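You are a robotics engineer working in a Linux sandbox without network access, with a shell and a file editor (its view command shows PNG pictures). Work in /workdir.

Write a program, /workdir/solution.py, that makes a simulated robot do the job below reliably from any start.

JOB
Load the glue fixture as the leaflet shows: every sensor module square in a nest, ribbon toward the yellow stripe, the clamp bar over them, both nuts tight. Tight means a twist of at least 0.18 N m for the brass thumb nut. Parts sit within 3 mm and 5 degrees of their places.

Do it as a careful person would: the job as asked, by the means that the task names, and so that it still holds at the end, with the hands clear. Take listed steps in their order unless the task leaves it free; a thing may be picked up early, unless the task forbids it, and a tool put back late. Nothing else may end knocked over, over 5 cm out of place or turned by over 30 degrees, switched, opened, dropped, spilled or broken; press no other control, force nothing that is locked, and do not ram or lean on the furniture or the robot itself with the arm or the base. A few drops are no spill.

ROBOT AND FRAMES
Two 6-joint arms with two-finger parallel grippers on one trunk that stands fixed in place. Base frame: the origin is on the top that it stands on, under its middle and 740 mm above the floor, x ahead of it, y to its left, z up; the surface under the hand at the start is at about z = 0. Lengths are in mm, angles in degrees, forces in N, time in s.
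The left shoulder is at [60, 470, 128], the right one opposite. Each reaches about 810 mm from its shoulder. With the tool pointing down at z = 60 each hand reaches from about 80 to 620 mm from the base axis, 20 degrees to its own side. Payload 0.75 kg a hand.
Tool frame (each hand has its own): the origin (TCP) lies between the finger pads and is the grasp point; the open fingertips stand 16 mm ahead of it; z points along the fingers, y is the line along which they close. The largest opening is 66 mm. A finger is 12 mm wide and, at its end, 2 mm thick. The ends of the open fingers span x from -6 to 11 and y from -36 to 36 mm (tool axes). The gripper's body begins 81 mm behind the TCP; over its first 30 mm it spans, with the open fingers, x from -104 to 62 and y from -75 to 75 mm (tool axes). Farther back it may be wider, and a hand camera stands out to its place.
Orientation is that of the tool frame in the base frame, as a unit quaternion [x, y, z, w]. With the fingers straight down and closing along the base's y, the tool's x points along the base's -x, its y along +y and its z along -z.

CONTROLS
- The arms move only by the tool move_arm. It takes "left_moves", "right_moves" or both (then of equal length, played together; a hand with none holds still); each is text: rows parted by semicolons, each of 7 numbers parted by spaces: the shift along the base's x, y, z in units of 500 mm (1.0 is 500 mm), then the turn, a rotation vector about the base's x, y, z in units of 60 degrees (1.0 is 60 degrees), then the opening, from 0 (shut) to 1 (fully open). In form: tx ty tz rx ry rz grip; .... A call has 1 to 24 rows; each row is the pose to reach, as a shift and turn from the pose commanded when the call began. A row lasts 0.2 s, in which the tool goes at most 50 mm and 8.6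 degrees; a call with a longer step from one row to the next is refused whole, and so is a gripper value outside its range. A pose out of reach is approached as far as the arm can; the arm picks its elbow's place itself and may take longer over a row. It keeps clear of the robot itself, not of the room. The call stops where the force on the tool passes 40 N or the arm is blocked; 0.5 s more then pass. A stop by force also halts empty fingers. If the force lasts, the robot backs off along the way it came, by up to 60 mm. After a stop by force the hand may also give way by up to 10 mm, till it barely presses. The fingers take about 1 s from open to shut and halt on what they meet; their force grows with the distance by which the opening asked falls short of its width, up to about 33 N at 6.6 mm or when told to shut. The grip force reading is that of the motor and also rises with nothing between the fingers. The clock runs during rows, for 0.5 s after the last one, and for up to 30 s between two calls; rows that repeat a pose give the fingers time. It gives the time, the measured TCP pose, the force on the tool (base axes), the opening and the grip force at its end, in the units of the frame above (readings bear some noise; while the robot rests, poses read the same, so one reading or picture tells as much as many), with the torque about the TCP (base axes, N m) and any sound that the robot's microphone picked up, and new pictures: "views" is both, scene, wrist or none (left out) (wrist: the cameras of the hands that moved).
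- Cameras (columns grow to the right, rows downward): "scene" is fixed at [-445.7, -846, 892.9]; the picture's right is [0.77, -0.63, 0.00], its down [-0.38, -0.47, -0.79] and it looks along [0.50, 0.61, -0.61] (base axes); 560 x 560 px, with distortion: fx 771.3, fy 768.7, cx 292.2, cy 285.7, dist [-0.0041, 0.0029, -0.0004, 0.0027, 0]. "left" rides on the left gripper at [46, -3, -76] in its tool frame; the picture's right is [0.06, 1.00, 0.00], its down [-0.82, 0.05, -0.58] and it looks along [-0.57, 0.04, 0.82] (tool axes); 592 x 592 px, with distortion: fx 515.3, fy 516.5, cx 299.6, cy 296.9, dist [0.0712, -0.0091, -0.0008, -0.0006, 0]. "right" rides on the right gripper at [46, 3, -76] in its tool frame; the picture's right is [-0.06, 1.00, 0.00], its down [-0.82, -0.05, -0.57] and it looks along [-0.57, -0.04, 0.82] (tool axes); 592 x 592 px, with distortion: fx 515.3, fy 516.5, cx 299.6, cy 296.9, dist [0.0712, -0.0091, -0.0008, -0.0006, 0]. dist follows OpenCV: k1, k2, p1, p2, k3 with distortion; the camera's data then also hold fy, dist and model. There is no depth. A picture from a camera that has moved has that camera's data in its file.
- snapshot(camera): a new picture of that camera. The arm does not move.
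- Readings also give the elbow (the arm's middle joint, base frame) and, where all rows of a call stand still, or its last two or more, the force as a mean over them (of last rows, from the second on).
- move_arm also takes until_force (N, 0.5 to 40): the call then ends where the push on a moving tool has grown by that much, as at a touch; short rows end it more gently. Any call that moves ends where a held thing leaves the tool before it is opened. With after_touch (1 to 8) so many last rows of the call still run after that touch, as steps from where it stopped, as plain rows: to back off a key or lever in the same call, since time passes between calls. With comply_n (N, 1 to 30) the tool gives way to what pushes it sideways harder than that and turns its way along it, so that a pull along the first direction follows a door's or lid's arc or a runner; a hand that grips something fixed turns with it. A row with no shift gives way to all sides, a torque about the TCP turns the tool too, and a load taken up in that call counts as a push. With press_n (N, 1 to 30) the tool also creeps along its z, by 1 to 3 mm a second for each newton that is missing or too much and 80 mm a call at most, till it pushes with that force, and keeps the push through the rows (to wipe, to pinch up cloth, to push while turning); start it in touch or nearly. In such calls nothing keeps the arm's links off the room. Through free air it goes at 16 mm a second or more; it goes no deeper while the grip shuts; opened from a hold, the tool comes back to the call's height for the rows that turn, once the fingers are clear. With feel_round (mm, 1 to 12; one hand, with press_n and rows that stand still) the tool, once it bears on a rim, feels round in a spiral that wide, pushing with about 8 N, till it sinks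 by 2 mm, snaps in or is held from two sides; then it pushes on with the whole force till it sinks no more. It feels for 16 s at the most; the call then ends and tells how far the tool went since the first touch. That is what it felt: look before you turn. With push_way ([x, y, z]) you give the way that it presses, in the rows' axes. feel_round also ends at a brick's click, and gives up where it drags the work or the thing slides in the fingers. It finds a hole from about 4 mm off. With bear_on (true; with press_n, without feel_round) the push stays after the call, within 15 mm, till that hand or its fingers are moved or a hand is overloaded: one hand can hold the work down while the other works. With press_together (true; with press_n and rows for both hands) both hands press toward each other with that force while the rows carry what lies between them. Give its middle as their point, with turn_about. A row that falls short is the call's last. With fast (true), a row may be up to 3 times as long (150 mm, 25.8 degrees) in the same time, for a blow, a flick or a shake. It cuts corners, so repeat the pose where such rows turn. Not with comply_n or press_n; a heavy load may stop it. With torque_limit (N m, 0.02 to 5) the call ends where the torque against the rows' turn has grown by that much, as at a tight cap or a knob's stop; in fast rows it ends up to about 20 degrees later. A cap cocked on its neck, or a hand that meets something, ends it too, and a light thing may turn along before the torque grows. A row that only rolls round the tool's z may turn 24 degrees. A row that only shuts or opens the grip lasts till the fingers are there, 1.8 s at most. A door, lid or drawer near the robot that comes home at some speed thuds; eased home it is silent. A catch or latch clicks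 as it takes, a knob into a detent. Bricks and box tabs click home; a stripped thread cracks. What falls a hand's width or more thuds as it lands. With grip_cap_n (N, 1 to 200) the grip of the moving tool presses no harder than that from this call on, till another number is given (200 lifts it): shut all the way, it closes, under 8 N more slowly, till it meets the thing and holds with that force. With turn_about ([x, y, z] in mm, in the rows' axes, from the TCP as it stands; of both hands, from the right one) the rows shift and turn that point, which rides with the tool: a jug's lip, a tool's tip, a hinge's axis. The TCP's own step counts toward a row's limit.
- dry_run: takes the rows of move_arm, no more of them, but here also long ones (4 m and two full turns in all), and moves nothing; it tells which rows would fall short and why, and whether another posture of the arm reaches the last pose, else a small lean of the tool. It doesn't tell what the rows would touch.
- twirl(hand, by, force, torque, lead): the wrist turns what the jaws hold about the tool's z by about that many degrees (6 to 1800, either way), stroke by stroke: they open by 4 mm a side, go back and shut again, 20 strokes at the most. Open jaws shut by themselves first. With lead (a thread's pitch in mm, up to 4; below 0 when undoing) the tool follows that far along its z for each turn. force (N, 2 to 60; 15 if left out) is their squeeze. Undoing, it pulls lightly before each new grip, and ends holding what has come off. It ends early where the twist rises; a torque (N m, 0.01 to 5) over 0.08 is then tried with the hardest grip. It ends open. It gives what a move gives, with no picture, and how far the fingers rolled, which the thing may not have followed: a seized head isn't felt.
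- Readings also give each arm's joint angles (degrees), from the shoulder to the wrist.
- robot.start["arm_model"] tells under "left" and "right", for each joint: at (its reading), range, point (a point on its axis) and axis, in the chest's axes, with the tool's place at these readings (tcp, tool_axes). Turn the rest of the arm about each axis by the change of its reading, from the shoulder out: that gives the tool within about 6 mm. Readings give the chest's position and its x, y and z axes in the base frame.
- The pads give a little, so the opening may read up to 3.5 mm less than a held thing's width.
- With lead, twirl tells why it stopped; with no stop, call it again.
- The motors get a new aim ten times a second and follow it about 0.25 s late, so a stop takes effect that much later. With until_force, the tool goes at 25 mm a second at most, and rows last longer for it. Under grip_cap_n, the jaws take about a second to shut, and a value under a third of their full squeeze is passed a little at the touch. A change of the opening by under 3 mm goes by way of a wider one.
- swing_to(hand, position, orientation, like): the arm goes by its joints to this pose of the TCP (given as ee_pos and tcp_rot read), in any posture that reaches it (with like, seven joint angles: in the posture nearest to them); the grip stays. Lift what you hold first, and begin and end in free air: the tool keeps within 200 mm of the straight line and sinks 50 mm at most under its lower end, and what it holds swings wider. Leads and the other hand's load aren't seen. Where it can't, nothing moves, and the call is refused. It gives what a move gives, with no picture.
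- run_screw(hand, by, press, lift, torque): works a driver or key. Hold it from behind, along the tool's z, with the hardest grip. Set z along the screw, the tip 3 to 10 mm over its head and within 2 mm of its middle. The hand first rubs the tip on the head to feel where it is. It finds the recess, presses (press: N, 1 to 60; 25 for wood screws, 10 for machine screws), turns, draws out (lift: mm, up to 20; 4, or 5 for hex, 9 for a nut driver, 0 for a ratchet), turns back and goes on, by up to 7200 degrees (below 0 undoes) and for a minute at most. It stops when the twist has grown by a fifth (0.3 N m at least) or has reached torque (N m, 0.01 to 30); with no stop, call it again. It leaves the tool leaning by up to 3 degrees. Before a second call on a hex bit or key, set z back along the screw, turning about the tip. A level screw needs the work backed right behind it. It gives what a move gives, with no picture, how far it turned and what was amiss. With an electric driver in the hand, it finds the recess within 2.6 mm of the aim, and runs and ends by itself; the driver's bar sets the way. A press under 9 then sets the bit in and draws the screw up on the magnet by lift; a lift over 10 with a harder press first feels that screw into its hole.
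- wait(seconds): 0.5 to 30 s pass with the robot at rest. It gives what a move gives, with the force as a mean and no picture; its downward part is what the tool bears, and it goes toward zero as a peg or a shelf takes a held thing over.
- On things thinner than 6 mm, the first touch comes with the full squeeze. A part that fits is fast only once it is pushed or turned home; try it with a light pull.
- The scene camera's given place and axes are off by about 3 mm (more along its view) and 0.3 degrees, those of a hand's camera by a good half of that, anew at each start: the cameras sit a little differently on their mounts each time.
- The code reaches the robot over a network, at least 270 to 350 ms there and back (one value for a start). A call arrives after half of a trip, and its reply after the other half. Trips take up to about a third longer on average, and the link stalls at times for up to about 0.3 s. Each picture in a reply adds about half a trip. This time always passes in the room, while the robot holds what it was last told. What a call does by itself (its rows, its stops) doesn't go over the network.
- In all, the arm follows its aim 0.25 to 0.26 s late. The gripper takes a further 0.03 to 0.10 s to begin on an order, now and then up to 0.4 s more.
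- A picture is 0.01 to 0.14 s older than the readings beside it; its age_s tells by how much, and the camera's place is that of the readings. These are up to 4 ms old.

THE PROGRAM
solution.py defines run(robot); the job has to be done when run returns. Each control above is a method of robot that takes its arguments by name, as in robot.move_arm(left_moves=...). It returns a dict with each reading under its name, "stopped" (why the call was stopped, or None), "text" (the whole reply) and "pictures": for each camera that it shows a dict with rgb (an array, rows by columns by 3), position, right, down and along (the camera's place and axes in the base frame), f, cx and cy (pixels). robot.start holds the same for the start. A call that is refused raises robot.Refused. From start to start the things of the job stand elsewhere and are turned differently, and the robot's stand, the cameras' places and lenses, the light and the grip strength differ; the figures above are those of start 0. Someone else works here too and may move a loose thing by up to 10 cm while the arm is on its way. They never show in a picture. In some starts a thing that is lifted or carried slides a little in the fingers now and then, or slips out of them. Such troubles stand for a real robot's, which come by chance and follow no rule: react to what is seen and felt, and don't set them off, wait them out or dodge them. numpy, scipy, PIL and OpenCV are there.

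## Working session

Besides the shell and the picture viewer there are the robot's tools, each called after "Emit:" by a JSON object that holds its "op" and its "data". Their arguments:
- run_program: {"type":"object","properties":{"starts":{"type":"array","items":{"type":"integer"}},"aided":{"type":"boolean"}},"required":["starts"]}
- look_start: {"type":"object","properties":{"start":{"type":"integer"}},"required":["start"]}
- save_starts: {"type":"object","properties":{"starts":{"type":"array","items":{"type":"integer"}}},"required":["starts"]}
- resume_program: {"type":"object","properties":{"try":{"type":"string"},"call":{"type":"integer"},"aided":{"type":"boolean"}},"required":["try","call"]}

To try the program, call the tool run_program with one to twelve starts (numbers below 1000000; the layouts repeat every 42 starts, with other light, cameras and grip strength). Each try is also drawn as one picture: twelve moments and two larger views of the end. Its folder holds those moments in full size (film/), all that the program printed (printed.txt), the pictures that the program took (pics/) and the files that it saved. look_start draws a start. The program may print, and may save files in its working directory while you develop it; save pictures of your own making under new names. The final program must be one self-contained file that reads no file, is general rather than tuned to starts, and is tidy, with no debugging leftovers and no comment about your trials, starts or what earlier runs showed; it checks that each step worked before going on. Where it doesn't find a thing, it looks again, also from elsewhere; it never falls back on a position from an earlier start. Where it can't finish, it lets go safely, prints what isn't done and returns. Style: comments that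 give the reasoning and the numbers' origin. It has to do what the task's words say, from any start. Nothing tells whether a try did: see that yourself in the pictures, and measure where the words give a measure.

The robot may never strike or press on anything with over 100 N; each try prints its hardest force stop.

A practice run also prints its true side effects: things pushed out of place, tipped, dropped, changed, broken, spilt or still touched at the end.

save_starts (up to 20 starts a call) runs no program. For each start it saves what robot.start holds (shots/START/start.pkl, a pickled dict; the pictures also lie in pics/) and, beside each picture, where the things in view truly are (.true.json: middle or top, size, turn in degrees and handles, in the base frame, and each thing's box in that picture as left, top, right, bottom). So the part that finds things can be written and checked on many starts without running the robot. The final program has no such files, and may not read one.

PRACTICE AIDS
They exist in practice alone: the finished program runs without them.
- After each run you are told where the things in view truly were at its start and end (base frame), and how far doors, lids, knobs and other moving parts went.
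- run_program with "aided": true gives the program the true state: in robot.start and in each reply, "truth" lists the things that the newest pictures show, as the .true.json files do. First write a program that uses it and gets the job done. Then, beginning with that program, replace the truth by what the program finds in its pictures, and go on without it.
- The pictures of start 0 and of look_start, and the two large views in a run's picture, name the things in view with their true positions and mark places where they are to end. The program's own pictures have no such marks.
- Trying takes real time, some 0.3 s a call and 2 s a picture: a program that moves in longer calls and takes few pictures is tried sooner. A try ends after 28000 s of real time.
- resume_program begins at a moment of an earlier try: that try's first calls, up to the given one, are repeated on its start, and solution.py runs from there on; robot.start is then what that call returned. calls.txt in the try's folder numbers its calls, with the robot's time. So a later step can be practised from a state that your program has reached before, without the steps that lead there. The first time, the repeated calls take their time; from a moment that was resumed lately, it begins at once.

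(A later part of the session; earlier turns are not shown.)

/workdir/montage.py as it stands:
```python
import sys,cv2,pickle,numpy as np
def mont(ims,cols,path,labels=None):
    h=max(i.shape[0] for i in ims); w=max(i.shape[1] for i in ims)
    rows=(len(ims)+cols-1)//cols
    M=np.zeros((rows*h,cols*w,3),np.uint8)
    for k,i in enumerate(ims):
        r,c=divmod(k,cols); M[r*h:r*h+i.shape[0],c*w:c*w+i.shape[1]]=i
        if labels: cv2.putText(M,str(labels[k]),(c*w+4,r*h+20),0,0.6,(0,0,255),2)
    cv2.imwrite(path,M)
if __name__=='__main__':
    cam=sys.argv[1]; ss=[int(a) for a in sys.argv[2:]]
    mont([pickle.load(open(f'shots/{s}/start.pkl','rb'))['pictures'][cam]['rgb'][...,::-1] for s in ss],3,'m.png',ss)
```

```bash
cd /workdir && cat lib.py | head -70; for s in 225 226 230; do ls runs/045_start$s/pics | grep png | tr '\n' ' ' | sed 's/.png//g' | tail -c 900; echo; done; cat runs/045_start226/pics/006_left.json
```

```text
import glob,pickle,json,sys,time
for _f in sorted(glob.glob('/workdir/src/[1-8]*.py')): exec(compile(open(_f).read(),_f,'exec'))
from montage import mont
from dev import start,truth,zoom
np.set_printoptions(precision=2,suppress=True,linewidth=160)
def draw(pic,things,k=2,crop=None,others=(),img=None):
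    im=cv2.resize(pic.rgb[...,::-1],None,fx=k,fy=k,interpolation=cv2.INTER_CUBIC) if img is None else img
    for n,(sh,T) in enumerate(things):
        l=Outline(pic,sh,T,[t for j,t in enumerate(things) if j!=n]+list(others),spacing=2.5)
        if not len(l): continue
        o,w=l.search(pic,2)
        for p,oo,ww in zip(l.pixels,o,w):
            c=(0,255,0) if ww>.25 and abs(oo)<1.5 else (0,0,255)
            cv2.circle(im,(int((p[0]+.5)*k*16-8),int((p[1]+.5)*k*16-8)),14,c,-1,cv2.LINE_AA,4)
    if crop is not None:
        x,y,r=crop; im=cv2.getRectSubPix(im,(int(2*r*k),int(2*r*k)),(x*k,y*k))
    return im
def load(run): return pickle.load(open(glob.glob(f'/workdir/runs/{run}*/log.pkl')[0],'rb'))
def six(T): return np.r_[T[:3,3],turn_of(T)]
def read(r,h):
    T=np.eye(4); T[:3,:3]=Rotation.from_quat(r[h+'_tcp_rot']).as_matrix(); T[:3,3]=r[h+'_ee_pos']; return T
def calibrate(make,d,free,views,rounds=(8,6,4,3,3,2),sd=3.0,spread=(30,30,30,10,10,10)):
    """views: dicts with pic,T,others,(arg). make(d,arg)->Shape"""
    d=dict(d); d0=dict(d)
    for reach in rounds:
        H=np.eye(len(free))/sd**2; g=np.array([(d0[k]-d[k])/sd**2 for k in free]); tot=0; cache={}
        for v in views:
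            arg=v.get('arg')
            if arg not in cache:
                pieces=make(d,arg); sh=Shape(pieces)
                C=sh.corners; dC=[(np.vstack([p for _,p in make({**d,k:d[k]+.01},arg)])-C)/.01 for k in free]
                own=np.concatenate([[k]*len(p) for k,(_,p) in enumerate(pieces)])
                cache[arg]=sh,C,np.array(dC),own
            sh,C,dC,own=cache[arg]; pic=v['pic']; sp=v.get('spread',spread)
            f=fit(pic,sh,v['T'],v.get('others',()),prior=v.get('prior'),spread=sp,reaches=(reach,reach)); T=v['T']=f.T; v['share']=f.share
            l=Outline(pic,sh,T,v.get('others',()))
            if len(l)<12: continue
            o,w=l.search(pic,reach); w=w/(1+(o/max(.5*reach,1))**2)**2/1.5**2
            e=sh.edges; a,b=e[:,:3],e[:,3:6]; ab=b-a
            s=np.clip(((l.points[:,None]-a)*ab).sum(2)/(ab**2).sum(1),0,1)
            dist=np.linalg.norm(a+s[...,None]*ab-l.points[:,None],axis=2)+1e3*(e[:,14][None]!=l.piece[:,None])
            ie=dist.argmin(1); s=s[np.arange(len(ie)),ie]
            ia=(np.linalg.norm(a[ie][:,None]-C,axis=2)+1e3*(own[None]!=l.piece[:,None])).argmin(1)
            ib=(np.linalg.norm(b[ie][:,None]-C,axis=2)+1e3*(own[None]!=l.piece[:,None])).argmin(1)
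            ac=lambda U,P:(pic.project(apply(U,P))*l.normal).sum(1)
            now=ac(T,l.points)
            Jp=np.stack([ac(T@pose(x[:3],x[3:]),l.points)-now for x in .01*np.eye(6)],1)/.01
            Jd=np.stack([ac(T,l.points+.01*(c[ia]*(1-s[:,None])+c[ib]*s[:,None]))-now for c in dC],1)/.01
            pull=np.diag(1/np.square(np.array(sp,float))); aw=six(inv(v['prior'])@T) if v.get('prior') is not None else np.zeros(6)
            A=Jp.T@(Jp*w[:,None])+pull; B=Jp.T@(Jd*w[:,None]); Ai=np.linalg.inv(A)
            H+=Jd.T@(Jd*w[:,None])-B.T@Ai@B; g+=Jd.T@(w*o)-B.T@Ai@(Jp.T@(w*o)-pull@aw)
        st=np.linalg.solve(H,g)
        for k,x in zip(free,st): d[k]+=x
        print('reach',reach,'share',np.mean([v['share'] for v in views]).round(3),'step',np.abs(st).max().round(2))
    print(', '.join('%s=%.2f(%.2f)'%(k,d[k],s) for k,s in zip(free,np.sqrt(np.diag(np.linalg.inv(H))))))
    return d
class FakeArm:
    def __init__(s,v):
        s.name=v['hand']; s.side=1 if s.name=='left' else -1; s.mount=v['mount']; s.given_mount=v['given']; s.offsets=np.zeros(6); s.width=v['width']; s.bench=np.array(COLOURS['table'],float)
def views_of(path):
    D=pickle.load(open(path,'rb')); arms={}; V=[]
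    for v in D['views']:
        a=arms.setdefault(v['hand'],FakeArm(v)); a.width=v['width']; a.read=v['read']; V.append(View(a,v['pic']))
    return D,arms,V
PAL=np.array([(255,255,255),(128,0,128),(0,220,255),(255,80,0),(0,110,0)],np.float32)
def kinds_img(k): return np.clip(k@PAL,0,255).astype(np.uint8)
def tpose(t):
    n=t['name']; c=np.array(t['centre'],float)
    if n=='sensor module': return MODULE,flat(c[0],c[1],c[2]-13.5,t['yaw'])
    if n=='clamp bar': return BAR,flat(c[0],c[1],c[2]-4,t['yaw']+90)
 012_left 014_left 020_right 022_right 025_right 027_right 033_left 037_left 043_right 047_right 051_left 054_left 062_left 066_left 068_left 077_left 080_left 082_left 086_left 092_right 094_right 103_right 109_right 111_right 119_right 124_left 126_left 136_left 140_left 142_left 150_left 152_left 154_left 157_left 162_left 166_left 168_left 178_left 183_left 185_left 191_left 194_left 196_left 200_left 203_left 205_left 217_left 221_left 223_left 231_left 233_left 236_left 239_left 243_left 246_left 250_right 252_right 260_right 267_right 270_left 273_right 276_right 284_right 287_right 295_left 297_left 300_left 303_left 306_left 309_left 311_left 314_left 318_left 321_left 324_left 327_left 329_left 331_left 333_left 337_right 340_right 343_right 348_left 351_left 355_right 360_left 364_right 369_left 371_left 373_left 376_left 380_left 382_left 384_left 387_left 391_left 394_right 
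379_left 381_left 384_left 389_left 391_left 398_left 403_right 406_left 408_left 418_left 422_left 424_left 432_left 438_left 444_left 446_left 450_left 452_left 454_left 459_left 468_left 475_left 479_left 481_left 483_left 485_left 487_left 492_left 500_left 507_left 513_left 515_left 518_left 520_left 522_left 528_left 531_left 539_left 543_right 546_left 548_left 556_left 559_left 561_left 566_left 568_left 570_left 572_left 574_left 579_left 588_left 592_left 598_left 604_left 606_left 609_left 611_left 613_left 619_left 621_left 631_left 634_right 637_left 640_left 643_right 647_left 649_left 654_right 658_left 660_left 664_right 668_left 673_right 676_left 679_right 682_left 684_left 689_right 692_left 694_left 698_right 701_left 705_right 709_left 713_right 716_left 719_right 723_left 726_right 730_left 734_right 737_left 742_right 745_left 748_right 751_left 754_right 757_left 
ight 312_right 322_right 327_right 329_right 336_right 342_left 344_left 354_left 361_left 364_right 366_right 371_left 373_left 376_left 380_right 386_left 388_left 390_left 392_left 396_right 398_right 400_right 402_right 407_left 410_left 412_left 414_left 416_left 418_left 422_right 424_right 426_right 428_right 431_right 433_right 437_right 439_right 469_right 472_right 474_right 505_right 508_right 516_right 520_right 522_right 530_right 536_left 538_left 545_left 548_left 550_left 559_left 561_left 680_left 684_left 686_left 688_left 690_left 695_right 697_right 699_right 701_right 705_left 707_left 709_left 711_left 713_left 716_left 720_right 722_right 724_right 726_right 728_right 730_right 734_left 737_left 739_left 741_left 745_right 747_right 749_right 751_right 755_left 757_left 759_left 761_left 764_left 766_left 770_right 772_right 774_right 776_right 778_right 780_right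 
{"position": [125.2, 185.7, 486.0], "right": [-0.8872, -0.4238, 0.1822], "down": [-0.4284, 0.9034, 0.0152], "along": [-0.171, -0.0645, -0.9831], "f": 515.3, "cx": 299.6, "cy": 296.9, "fy": 516.5, "dist": [0.0712, -0.0091, -0.0008, -0.0006, 0], "model": "radial", "age_s": 0.016}
```

```bash
cd /workdir && cat src/40_arm.py; cat inject.py plan.py dropper.py leaner.py
```

```text
# ---------------------------------------------------------------- arms
FULL_OPENING = 66.0
EMPTY = 7.0  # fingers that shut further hold nothing, or only a stud
ROW_SHIFT, ROW_TURN = 36.0, 6.5  # three quarters of what a row may do
SLOW = 0.06  # the pace of fine moves, 2 mm a row: a jerk would scatter the joints over their dead bands


class Trouble(Exception):
    """A step did not work; the caller looks again and tries anew."""


MISHAPS = (Trouble, ValueError, cv2.error)  # the latter two come from a fit to a picture that shows next to nothing


def sag(q):
    """By how many degrees the arm's weight bends each joint. This and `friction` are fitted to the lag in free air."""
    upper, fore = np.sin(np.radians([q[1] + 11, q[1] + q[2]]))  # the links' levers
    return np.array([0, 0.94 * upper + 0.6 * fore, 0.45 * fore, 0, 0, 0])


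def friction(q):
    """Half of each joint's dead band, which widens with its load; a tenth is left off, so that moves end short."""
    return 0.9 * (np.array([0.17, 0.16, 0.26, 0.12, 0.1, 0.13]) + np.array([0, 0.57, 0.29, 0, 0, 0]) * np.abs(sag(q)))


def rows_between(A, B):
    d = difference(B, A)
    return max(norm(d[:3]) / ROW_SHIFT, norm(d[3:]) / ROW_TURN)


def subdivided(path, step):
    """The joint angles along a path after its first point, no joint changing by more than `step` at a time."""
    return [a + t * (b - a) for a, b in zip(path, path[1:])
            for t in np.linspace(0, 1, int(np.abs(b - a).max() / step) + 2)[1:]]


class Arm:
    """One arm. `joints` and `tool` tell where it truly is: its readings plus the offsets found with the camera."""

    def __init__(self, robot, name):
        self.robot, self.name, self.side = robot, name, 1 if name == "left" else -1
        self.offsets = np.zeros(6)
        self.lead = np.zeros(6)  # how far the command stands ahead of the joints, their sag left aside
        self.push = np.zeros(6)  # the part of that lead which presses on something
        self.facing = DOWN  # the commanded orientation: the sum of all turns since the start, when it is straight down
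        self.opening = FULL_OPENING
        self.load = None  # the thing in the fingers, with its pose in the tool's frame
        self.gripped = 0.0  # the opening with which they took it
        self.bench = np.array(COLOURS["table"], float)
        self.note(robot.start)
        # The camera sits a little differently on its mount than it is given, so find the fingers in its picture.
        picture = Picture(robot.start["pictures"][name])
        given = inv(forward(self.side, self.read)) @ picture.pose
        fingers = fit(picture, finger_shape(self.width), inv(given), spread=(2, 2, 2, 0.2, 0.2, 0.2),
                      reaches=(25, 15, 8, 4, 3, 2))
        self.mount = inv(fingers.T) if fingers.share > 0.4 else given

    def note(self, reply):
        # The third of the seven angles is a dummy. They are rounded to 0.1 degree; the tool's place is finer.
        q = np.delete(reply[self.name + "_joint angles"], 2)
        rest = reply[self.name + "_ee_pos"] - forward(self.side, q)[:3, 3]
        self.read, self.width = q + np.linalg.pinv(jacobian(self.side, q)[:3]) @ rest, reply[self.name + "_width"]
        self.force = np.array(reply[self.name + "_wrist_force"])
        self.torque = -forward(self.side, q)[:3, 2] @ reply[self.name + "_moment"]  # against a clockwise turn
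        return reply

    @property
    def joints(self):
        return self.read + self.offsets

    @property
    def tool(self):
        return forward(self.side, self.joints)

    @property
    def twist(self):
        """The last joint's angle, counted clockwise."""
        return -self.side * self.read[5]

    @property
    def aim(self):
        """Where the tool would go if what it presses on gave way."""
        return forward(self.side, self.joints + self.push)

    def rows(self, moves):
        rows = np.c_[np.array(moves) / np.repeat((500, 60), 3), np.full(len(moves), self.opening / FULL_OPENING)]
        return {self.name + "_moves": ";".join(" ".join(f"{v:.5f}" for v in row) for row in rows)}

    def moves(self, commands):
        """Joint commands (as read, the lead included) as shifts and turns from the last command."""
        origin, *poses = [forward(self.side, q - sag(q)) for q in [self.read + self.lead, *commands]]
        return [difference(T, origin) for T in poses]

    def allowed(self, T):
        """Asks the robot, which keeps its own margin from the arm's base, whether it would go to a pose near it."""
        outward = unit(outward_of(self.side, T))
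        ends = [inverse(self.side, moved(T, *(out * outward + (0, 0, up)))) for out, up in ((130, 80), (-3, -3))]
        if any(q is None for q in ends):
            return False
        path = np.vstack([np.linspace(self.joints, ends[0], 12), np.linspace(*ends, 8)]) - self.offsets
        short = self.robot.dry_run(**self.rows(self.moves(path))).get(self.name + " hand would fall short") or ""
        return str(len(path)) not in short.split("(")[0].replace(",", " ").split()

    def play(self, moves, **options):
        """Sends rows of shifts and turns. A stop puts the command where the tool is, so the sag becomes a lead."""
        try:
            reply = self.note(self.robot.move_arm(**self.rows(moves), **options))
        except self.robot.Refused as refusal:
            raise Trouble(f"the {self.name} arm refused a move ({refusal})") from None
        self.facing = pose(turn=moves[-1][3:]) @ self.facing
        if reply["stopped"]:
            self.facing, self.lead, self.push = forward(self.side, self.read), sag(self.read), np.zeros(6)
            if "torque_limit" not in options or "torque" not in reply["stopped"]:
                raise Trouble(f"the {self.name} arm was stopped ({reply['stopped']})")
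        elif "out of reach" in reply["text"]:
            # It stands at the margin that the robot keeps from itself, and only one plain row upward gets it off that.
            self.note(self.robot.move_arm(**self.rows([(0, 0, 30, 0, 0, 0)])))
            self.facing = forward(self.side, self.read - sag(self.read))
            self.lead, self.push = np.zeros((2, 6))
            raise Trouble(f"the {self.name} arm does not get there")
        return reply

    def send(self, commands, **options):
        reply = self.play(self.moves(commands), **options)
        self.lead = commands[-1] - self.read
        return reply

    def check_load(self):
        """A module that slides out of the tips is caught by its lens, which only the opening shows."""
        if self.load and abs(self.width - self.gripped) > 3:
            self.gripped = self.width
            raise Trouble(f"the {self.load.kind.name} has slipped in the fingers")

    def roll(self, angle, step=20, **options):
        """Turns the last joint alone, clockwise as seen from behind, and tells whether a twist stopped it.

        The axis is the commanded one: about the sagging tool's own axis the other joints would have to move too.
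        """
        calls = int(abs(angle) / step / 23) + 1
        for _ in range(calls):
            turns, before = np.linspace(0, angle / calls, int(abs(angle) / calls / step) + 2)[1:], self.read
            if self.play([np.r_[0, 0, 0, turn * self.facing[:3, 2]] for turn in turns], **options)["stopped"]:
                return True
            self.lead[:5] += (before - self.read)[:5]
        return False

    def relax(self):
        """Takes the command back to the joints. Nothing moves, but the arm neither presses nor creeps any more."""
        self.send([self.read + share * self.lead for share in (0.67, 0.33, 0)])
        self.lead, self.push = np.zeros((2, 6))

    def follow(self, path, touching=False, pace=1.0):
        """Moves through true joint angles, each joint's command leading by its friction.

        In touch, the way that was not gone is kept as the push. In free air it is forgotten, so that the next move
        corrects it.
        """
        before, commands, last, way = self.read, [self.read + self.lead], self.joints + self.push, np.zeros(6)
        for q in subdivided([last, *path], 2.0):
            moving = np.abs(q - last) > np.maximum(0.05, friction(q) / 5)
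            way, last = np.where(moving, np.sign(q - last), way), np.where(moving, q, last)
            commands.append(q - self.offsets + np.where(way, way * friction(q), self.lead - self.push))
        poses = [forward(self.side, q) for q in commands]
        length = np.cumsum([0] + [rows_between(a, b) + 1e-6 for a, b in zip(poses, poses[1:])]) / pace
        # Start and end gently: a row covers a third of the usual way, the next two thirds.
        count = int(np.ceil(length[-1] + 2 * min(length[-1], 1)))
        steps = np.minimum(np.minimum(np.arange(1, count + 1), np.arange(count, 0, -1)), 3)
        marks = np.cumsum(steps) / steps.sum() * length[-1]
        commands = np.array([np.interp(marks, length, column) for column in np.transpose(commands)]).T
        for part in np.array_split(commands, np.ceil(count / 22)):
            self.send(part)
            self.check_load()
        if self.force[2] > 26 or norm(self.force[:2]) > 28:  # friction and a light push read up to 21 N
            self.relax()
            raise Trouble(f"the {self.name} hand has met something")
        self.push = (path[-1] - self.joints) * touching
        # A joint that has slid stands at the edge of its dead band, wherever it has come to rest.
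        band, slid = friction(self.read), way * (self.read - before) > 0.15
        self.lead = self.push + np.where(slid, way * band, np.clip(self.lead - self.push, -band, band))

    def line(self, T):
        """The joint angles along the straight way to a tool pose."""
        here = self.aim
        d = difference(T, here)
        count = int(3 * rows_between(here, T)) + 1
        path = [reach(self.side, pose(here[:3, 3] + t * d[:3], t * d[3:]) @ pose(turn=turn_of(here)), 0)
                for t in np.arange(1, count + 1) / count]
        if any(q is None for q in path):
            raise Trouble(f"the {self.name} arm cannot go straight to {T[:3, 3].round()}")
        return path

    def move(self, T, **options):
        self.follow(self.line(T), **options)

    def settle(self, T):
        """Comes to a pose from above, so that the shoulder, which has by far the most friction, need not turn back."""
        for k in range(5):
            miss = difference(T, self.tool)
            aside = k < 2 and (norm(miss[:2]) > 2.5 or norm(miss[3:]) > 1.5)
            if aside or not -8 < miss[2] < 1.5:
                self.move(moved(T, z=4), pace=2 * SLOW)
            elif miss[2] < -1.2:
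                self.move(moved(self.tool, z=miss[2] + 0.3), pace=SLOW)
        self.nudge(T)

    def nudge(self, T, touching=False):
        """Takes out a small miss sideways and in yaw with the wrist alone; the waist slips in steps of over 1 mm."""
        tips, wanted = pose((0, 0, TIP_Z)), [0, 1, 5]
        if not touching:
            self.relax()
        force = self.force
        for _ in range(1 if touching else 4):
            miss = difference(T @ tips, self.tool @ tips)[wanted]
            # Open fingers have room to spare. A force that grows means that the tips are standing on something.
            if norm(miss * (1, 1, 2)) < (0.35 if self.load else 0.9) or norm(self.force - force) > 8:
                break
            step = np.linalg.solve(jacobian(self.side, self.joints, tips)[wanted, 3:], miss)
            self.follow([self.joints + self.push + np.r_[0, 0, 0, step]], touching, SLOW / 2)

    def hold(self, **options):
        """One row that stands still."""
        before = self.read
        reply = self.send([self.read + self.lead], **options)
        self.push = (self.push + before - self.read) * self.push.any()
        return reply

    def set_opening(self, opening):
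        self.opening = float(np.clip(opening, 0, FULL_OPENING))
        self.hold()

    def look(self):
        return View(self, self.hold(views="wrist")["pictures"][self.name])

# drop loads during real carries
_travel = Worker.travel
def travel(s, arm, T):
    plan = DEV.setdefault('plan', dict(PLAN))
    if arm.load and plan.get(arm.load.kind.name, 0) > 0 and not DEV.get('aside'):
        plan[arm.load.kind.name] -= 1
        return travel_and_drop(s, arm, s.aloft(arm, T), LO)
    return _travel(s, arm, T)
Worker.travel = travel
wrap_method(Worker, 'put_aside', lambda *a: DEV.update(aside=0), lambda *a: DEV.update(aside=1))
wrap_method(Job, 'step', None, lambda *a: DEV.update(aside=0))
_survey0 = Job.survey
def survey(s):
    random.seed(str(s.robot.start['left_ee_pos']) + SEED); _survey0(s)
Job.survey = survey
PLAN = {'thumb nut': 4}; LO = 0.15; SEED = 'b'
_undone = Job.undone
Job.undone = lambda s: [k for k in _undone(s) if k is NUT]
def tighten(s, arm, slot, tool):
    nut = s.start_thread(arm); nut.T = s.scene.fixture.T @ moved(slot, z=5); nut.placed = True; s.travel(arm, tool)
Job.tighten = tighten
import random
_rows, _send = Arm.rows, Arm.send
def rows(s, moves):
    k = DEV.pop('open_from', None)
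    if k is None: return _rows(s, moves)
    g = np.where(np.arange(len(moves)) >= k, s.width + 6, 0) / FULL_OPENING
    r = np.c_[np.array(moves) / np.repeat((500, 60), 3), g]
    return {s.name + "_moves": ";".join(" ".join(f"{v:.5f}" for v in row) for row in r)}
def send(s, commands, **o):
    if DEV.get('drop_in') is not None and s.load and len(commands) > 4:
        DEV['drop_in'] -= len(commands)
        if DEV['drop_in'] < 0:
            k = int(np.clip(DEV['drop_in'] + len(commands) - 1, 0, len(commands) - 2)); DEV['drop_in'] = None
            DEV['open_from'] = k
            _send(s, commands[:k + 4], **o)
            s.hold(); s.lead, s.push = np.zeros((2, 6))
            say('DROP', s.load.kind.name, 'at', apply(inv(DEV['job'].scene.fixture.T), tips_of(s.tool)))
            raise Trouble('dropped on purpose')
    return _send(s, commands, **o)
Arm.rows, Arm.send = rows, send
def travel_and_drop(job, arm, T, lo=0.35):
    job.park(job.arms[1 - job.arms.index(arm)]); job.rise(arm)
    path = job.planner.route(arm, T); P = [forward(arm.side, q) for q in [arm.joints] + path]
    n = sum(rows_between(a, b) for a, b in zip(P, P[1:])) + 2
    DEV['drop_in'] = int(n * random.uniform(lo, 0.95))
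    arm.follow(path, pace=1.0 if n > 6 else 0.5)
    DEV['drop_in'] = 0; arm.move(moved(arm.tool, z=3), pace=SLOW/3)
    DEV['drop_in'] = None

# lay the bar on its edge across the fixture once
import random
_insert0 = Worker.insert
def insert(s, arm, slot):
    if arm.load.kind is BAR and not DEV.get('leant'):
        DEV['leant'] = 1; random.seed(str(s.robot.start['left_ee_pos']))
        for _ in range(200):
            yaw, roll, y = random.choice((1, -1)) * random.uniform(40, 75), random.choice((1, -1)) * random.uniform(50, 62), random.choice((-50, 0, 50))
            T = s.scene.fixture.T @ flat(0, y, 62, yaw) @ flat(0, random.choice((1, -1)) * random.uniform(30, 70)) @ pose(turn=(0, roll, 0))
            tool = T @ inv(arm.load.T); qs = [reach(arm.side, U) for U in (tool, s.aloft(arm, tool))]
            if all(q is not None for q in qs) and abs(qs[0][3]) < 80 and s.planner.gaps(arm, qs[0], hand_balls(60)).min() > 6 and qs[0][2] > 50:
                s.travel(arm, tool); arm.move(tool, pace=0.4)
                say('DROP bar', six(inv(s.scene.fixture.T) @ T))
                arm.load = None; arm.set_opening(66); s.scene.lost.append(tips_of(arm.tool)); s.scene.upset = True
                arm.move(arm.tool @ pose((0, 0, -25)), pace=0.4)
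                raise Trouble('dropped on purpose')
    return _insert0(s, arm, slot)
Worker.insert = insert
```

```bash
cd /workdir && cat montage.py; cat > mp.py <<'E'
import sys,glob,cv2,numpy as np
run=sys.argv[1]; ns=sys.argv[2].split(','); k=int(sys.argv[3]) if len(sys.argv)>3 else 4; size=1600//k
ims=[]
for n in ns:
    f=[x for x in glob.glob(f'runs/{run}*/pics/{int(n):03d}_*.png')][0]
    im=cv2.resize(cv2.imread(f),(size,size),interpolation=cv2.INTER_AREA); cv2.putText(im,f.split('/')[-1][:-4],(5,20),0,.6,(0,0,255),2); ims.append(im)
while len(ims)%k: ims.append(np.zeros_like(ims[0]))
cv2.imwrite(sys.argv[4] if len(sys.argv)>4 else 'm.png',np.vstack([np.hstack(ims[i:i+k]) for i in range(0,len(ims),k)]))
E
python mp.py 045_start225 252,260,267,270,273,276,284,287,295,297,300,303 4 m.png
python mp.py 045_start226 621,631,634,637,640,643,647,649,654,658,660,664 4 m2.png
python mp.py 045_start230 344,354,361,364,366,371,373,376,380,386,388,390 4 m3.png
```

```text
import sys,cv2,pickle,numpy as np
def mont(ims,cols,path,labels=None):
    h=max(i.shape[0] for i in ims); w=max(i.shape[1] for i in ims)
    rows=(len(ims)+cols-1)//cols
    M=np.zeros((rows*h,cols*w,3),np.uint8)
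    for k,i in enumerate(ims):
        r,c=divmod(k,cols); M[r*h:r*h+i.shape[0],c*w:c*w+i.shape[1]]=i
        if labels: cv2.putText(M,str(labels[k]),(c*w+4,r*h+20),0,0.6,(0,0,255),2)
    cv2.imwrite(path,M)
if __name__=='__main__':
    cam=sys.argv[1]; ss=[int(a) for a in sys.argv[2:]]
    mont([pickle.load(open(f'shots/{s}/start.pkl','rb'))['pictures'][cam]['rgb'][...,::-1] for s in ss],3,'m.png',ss)
```

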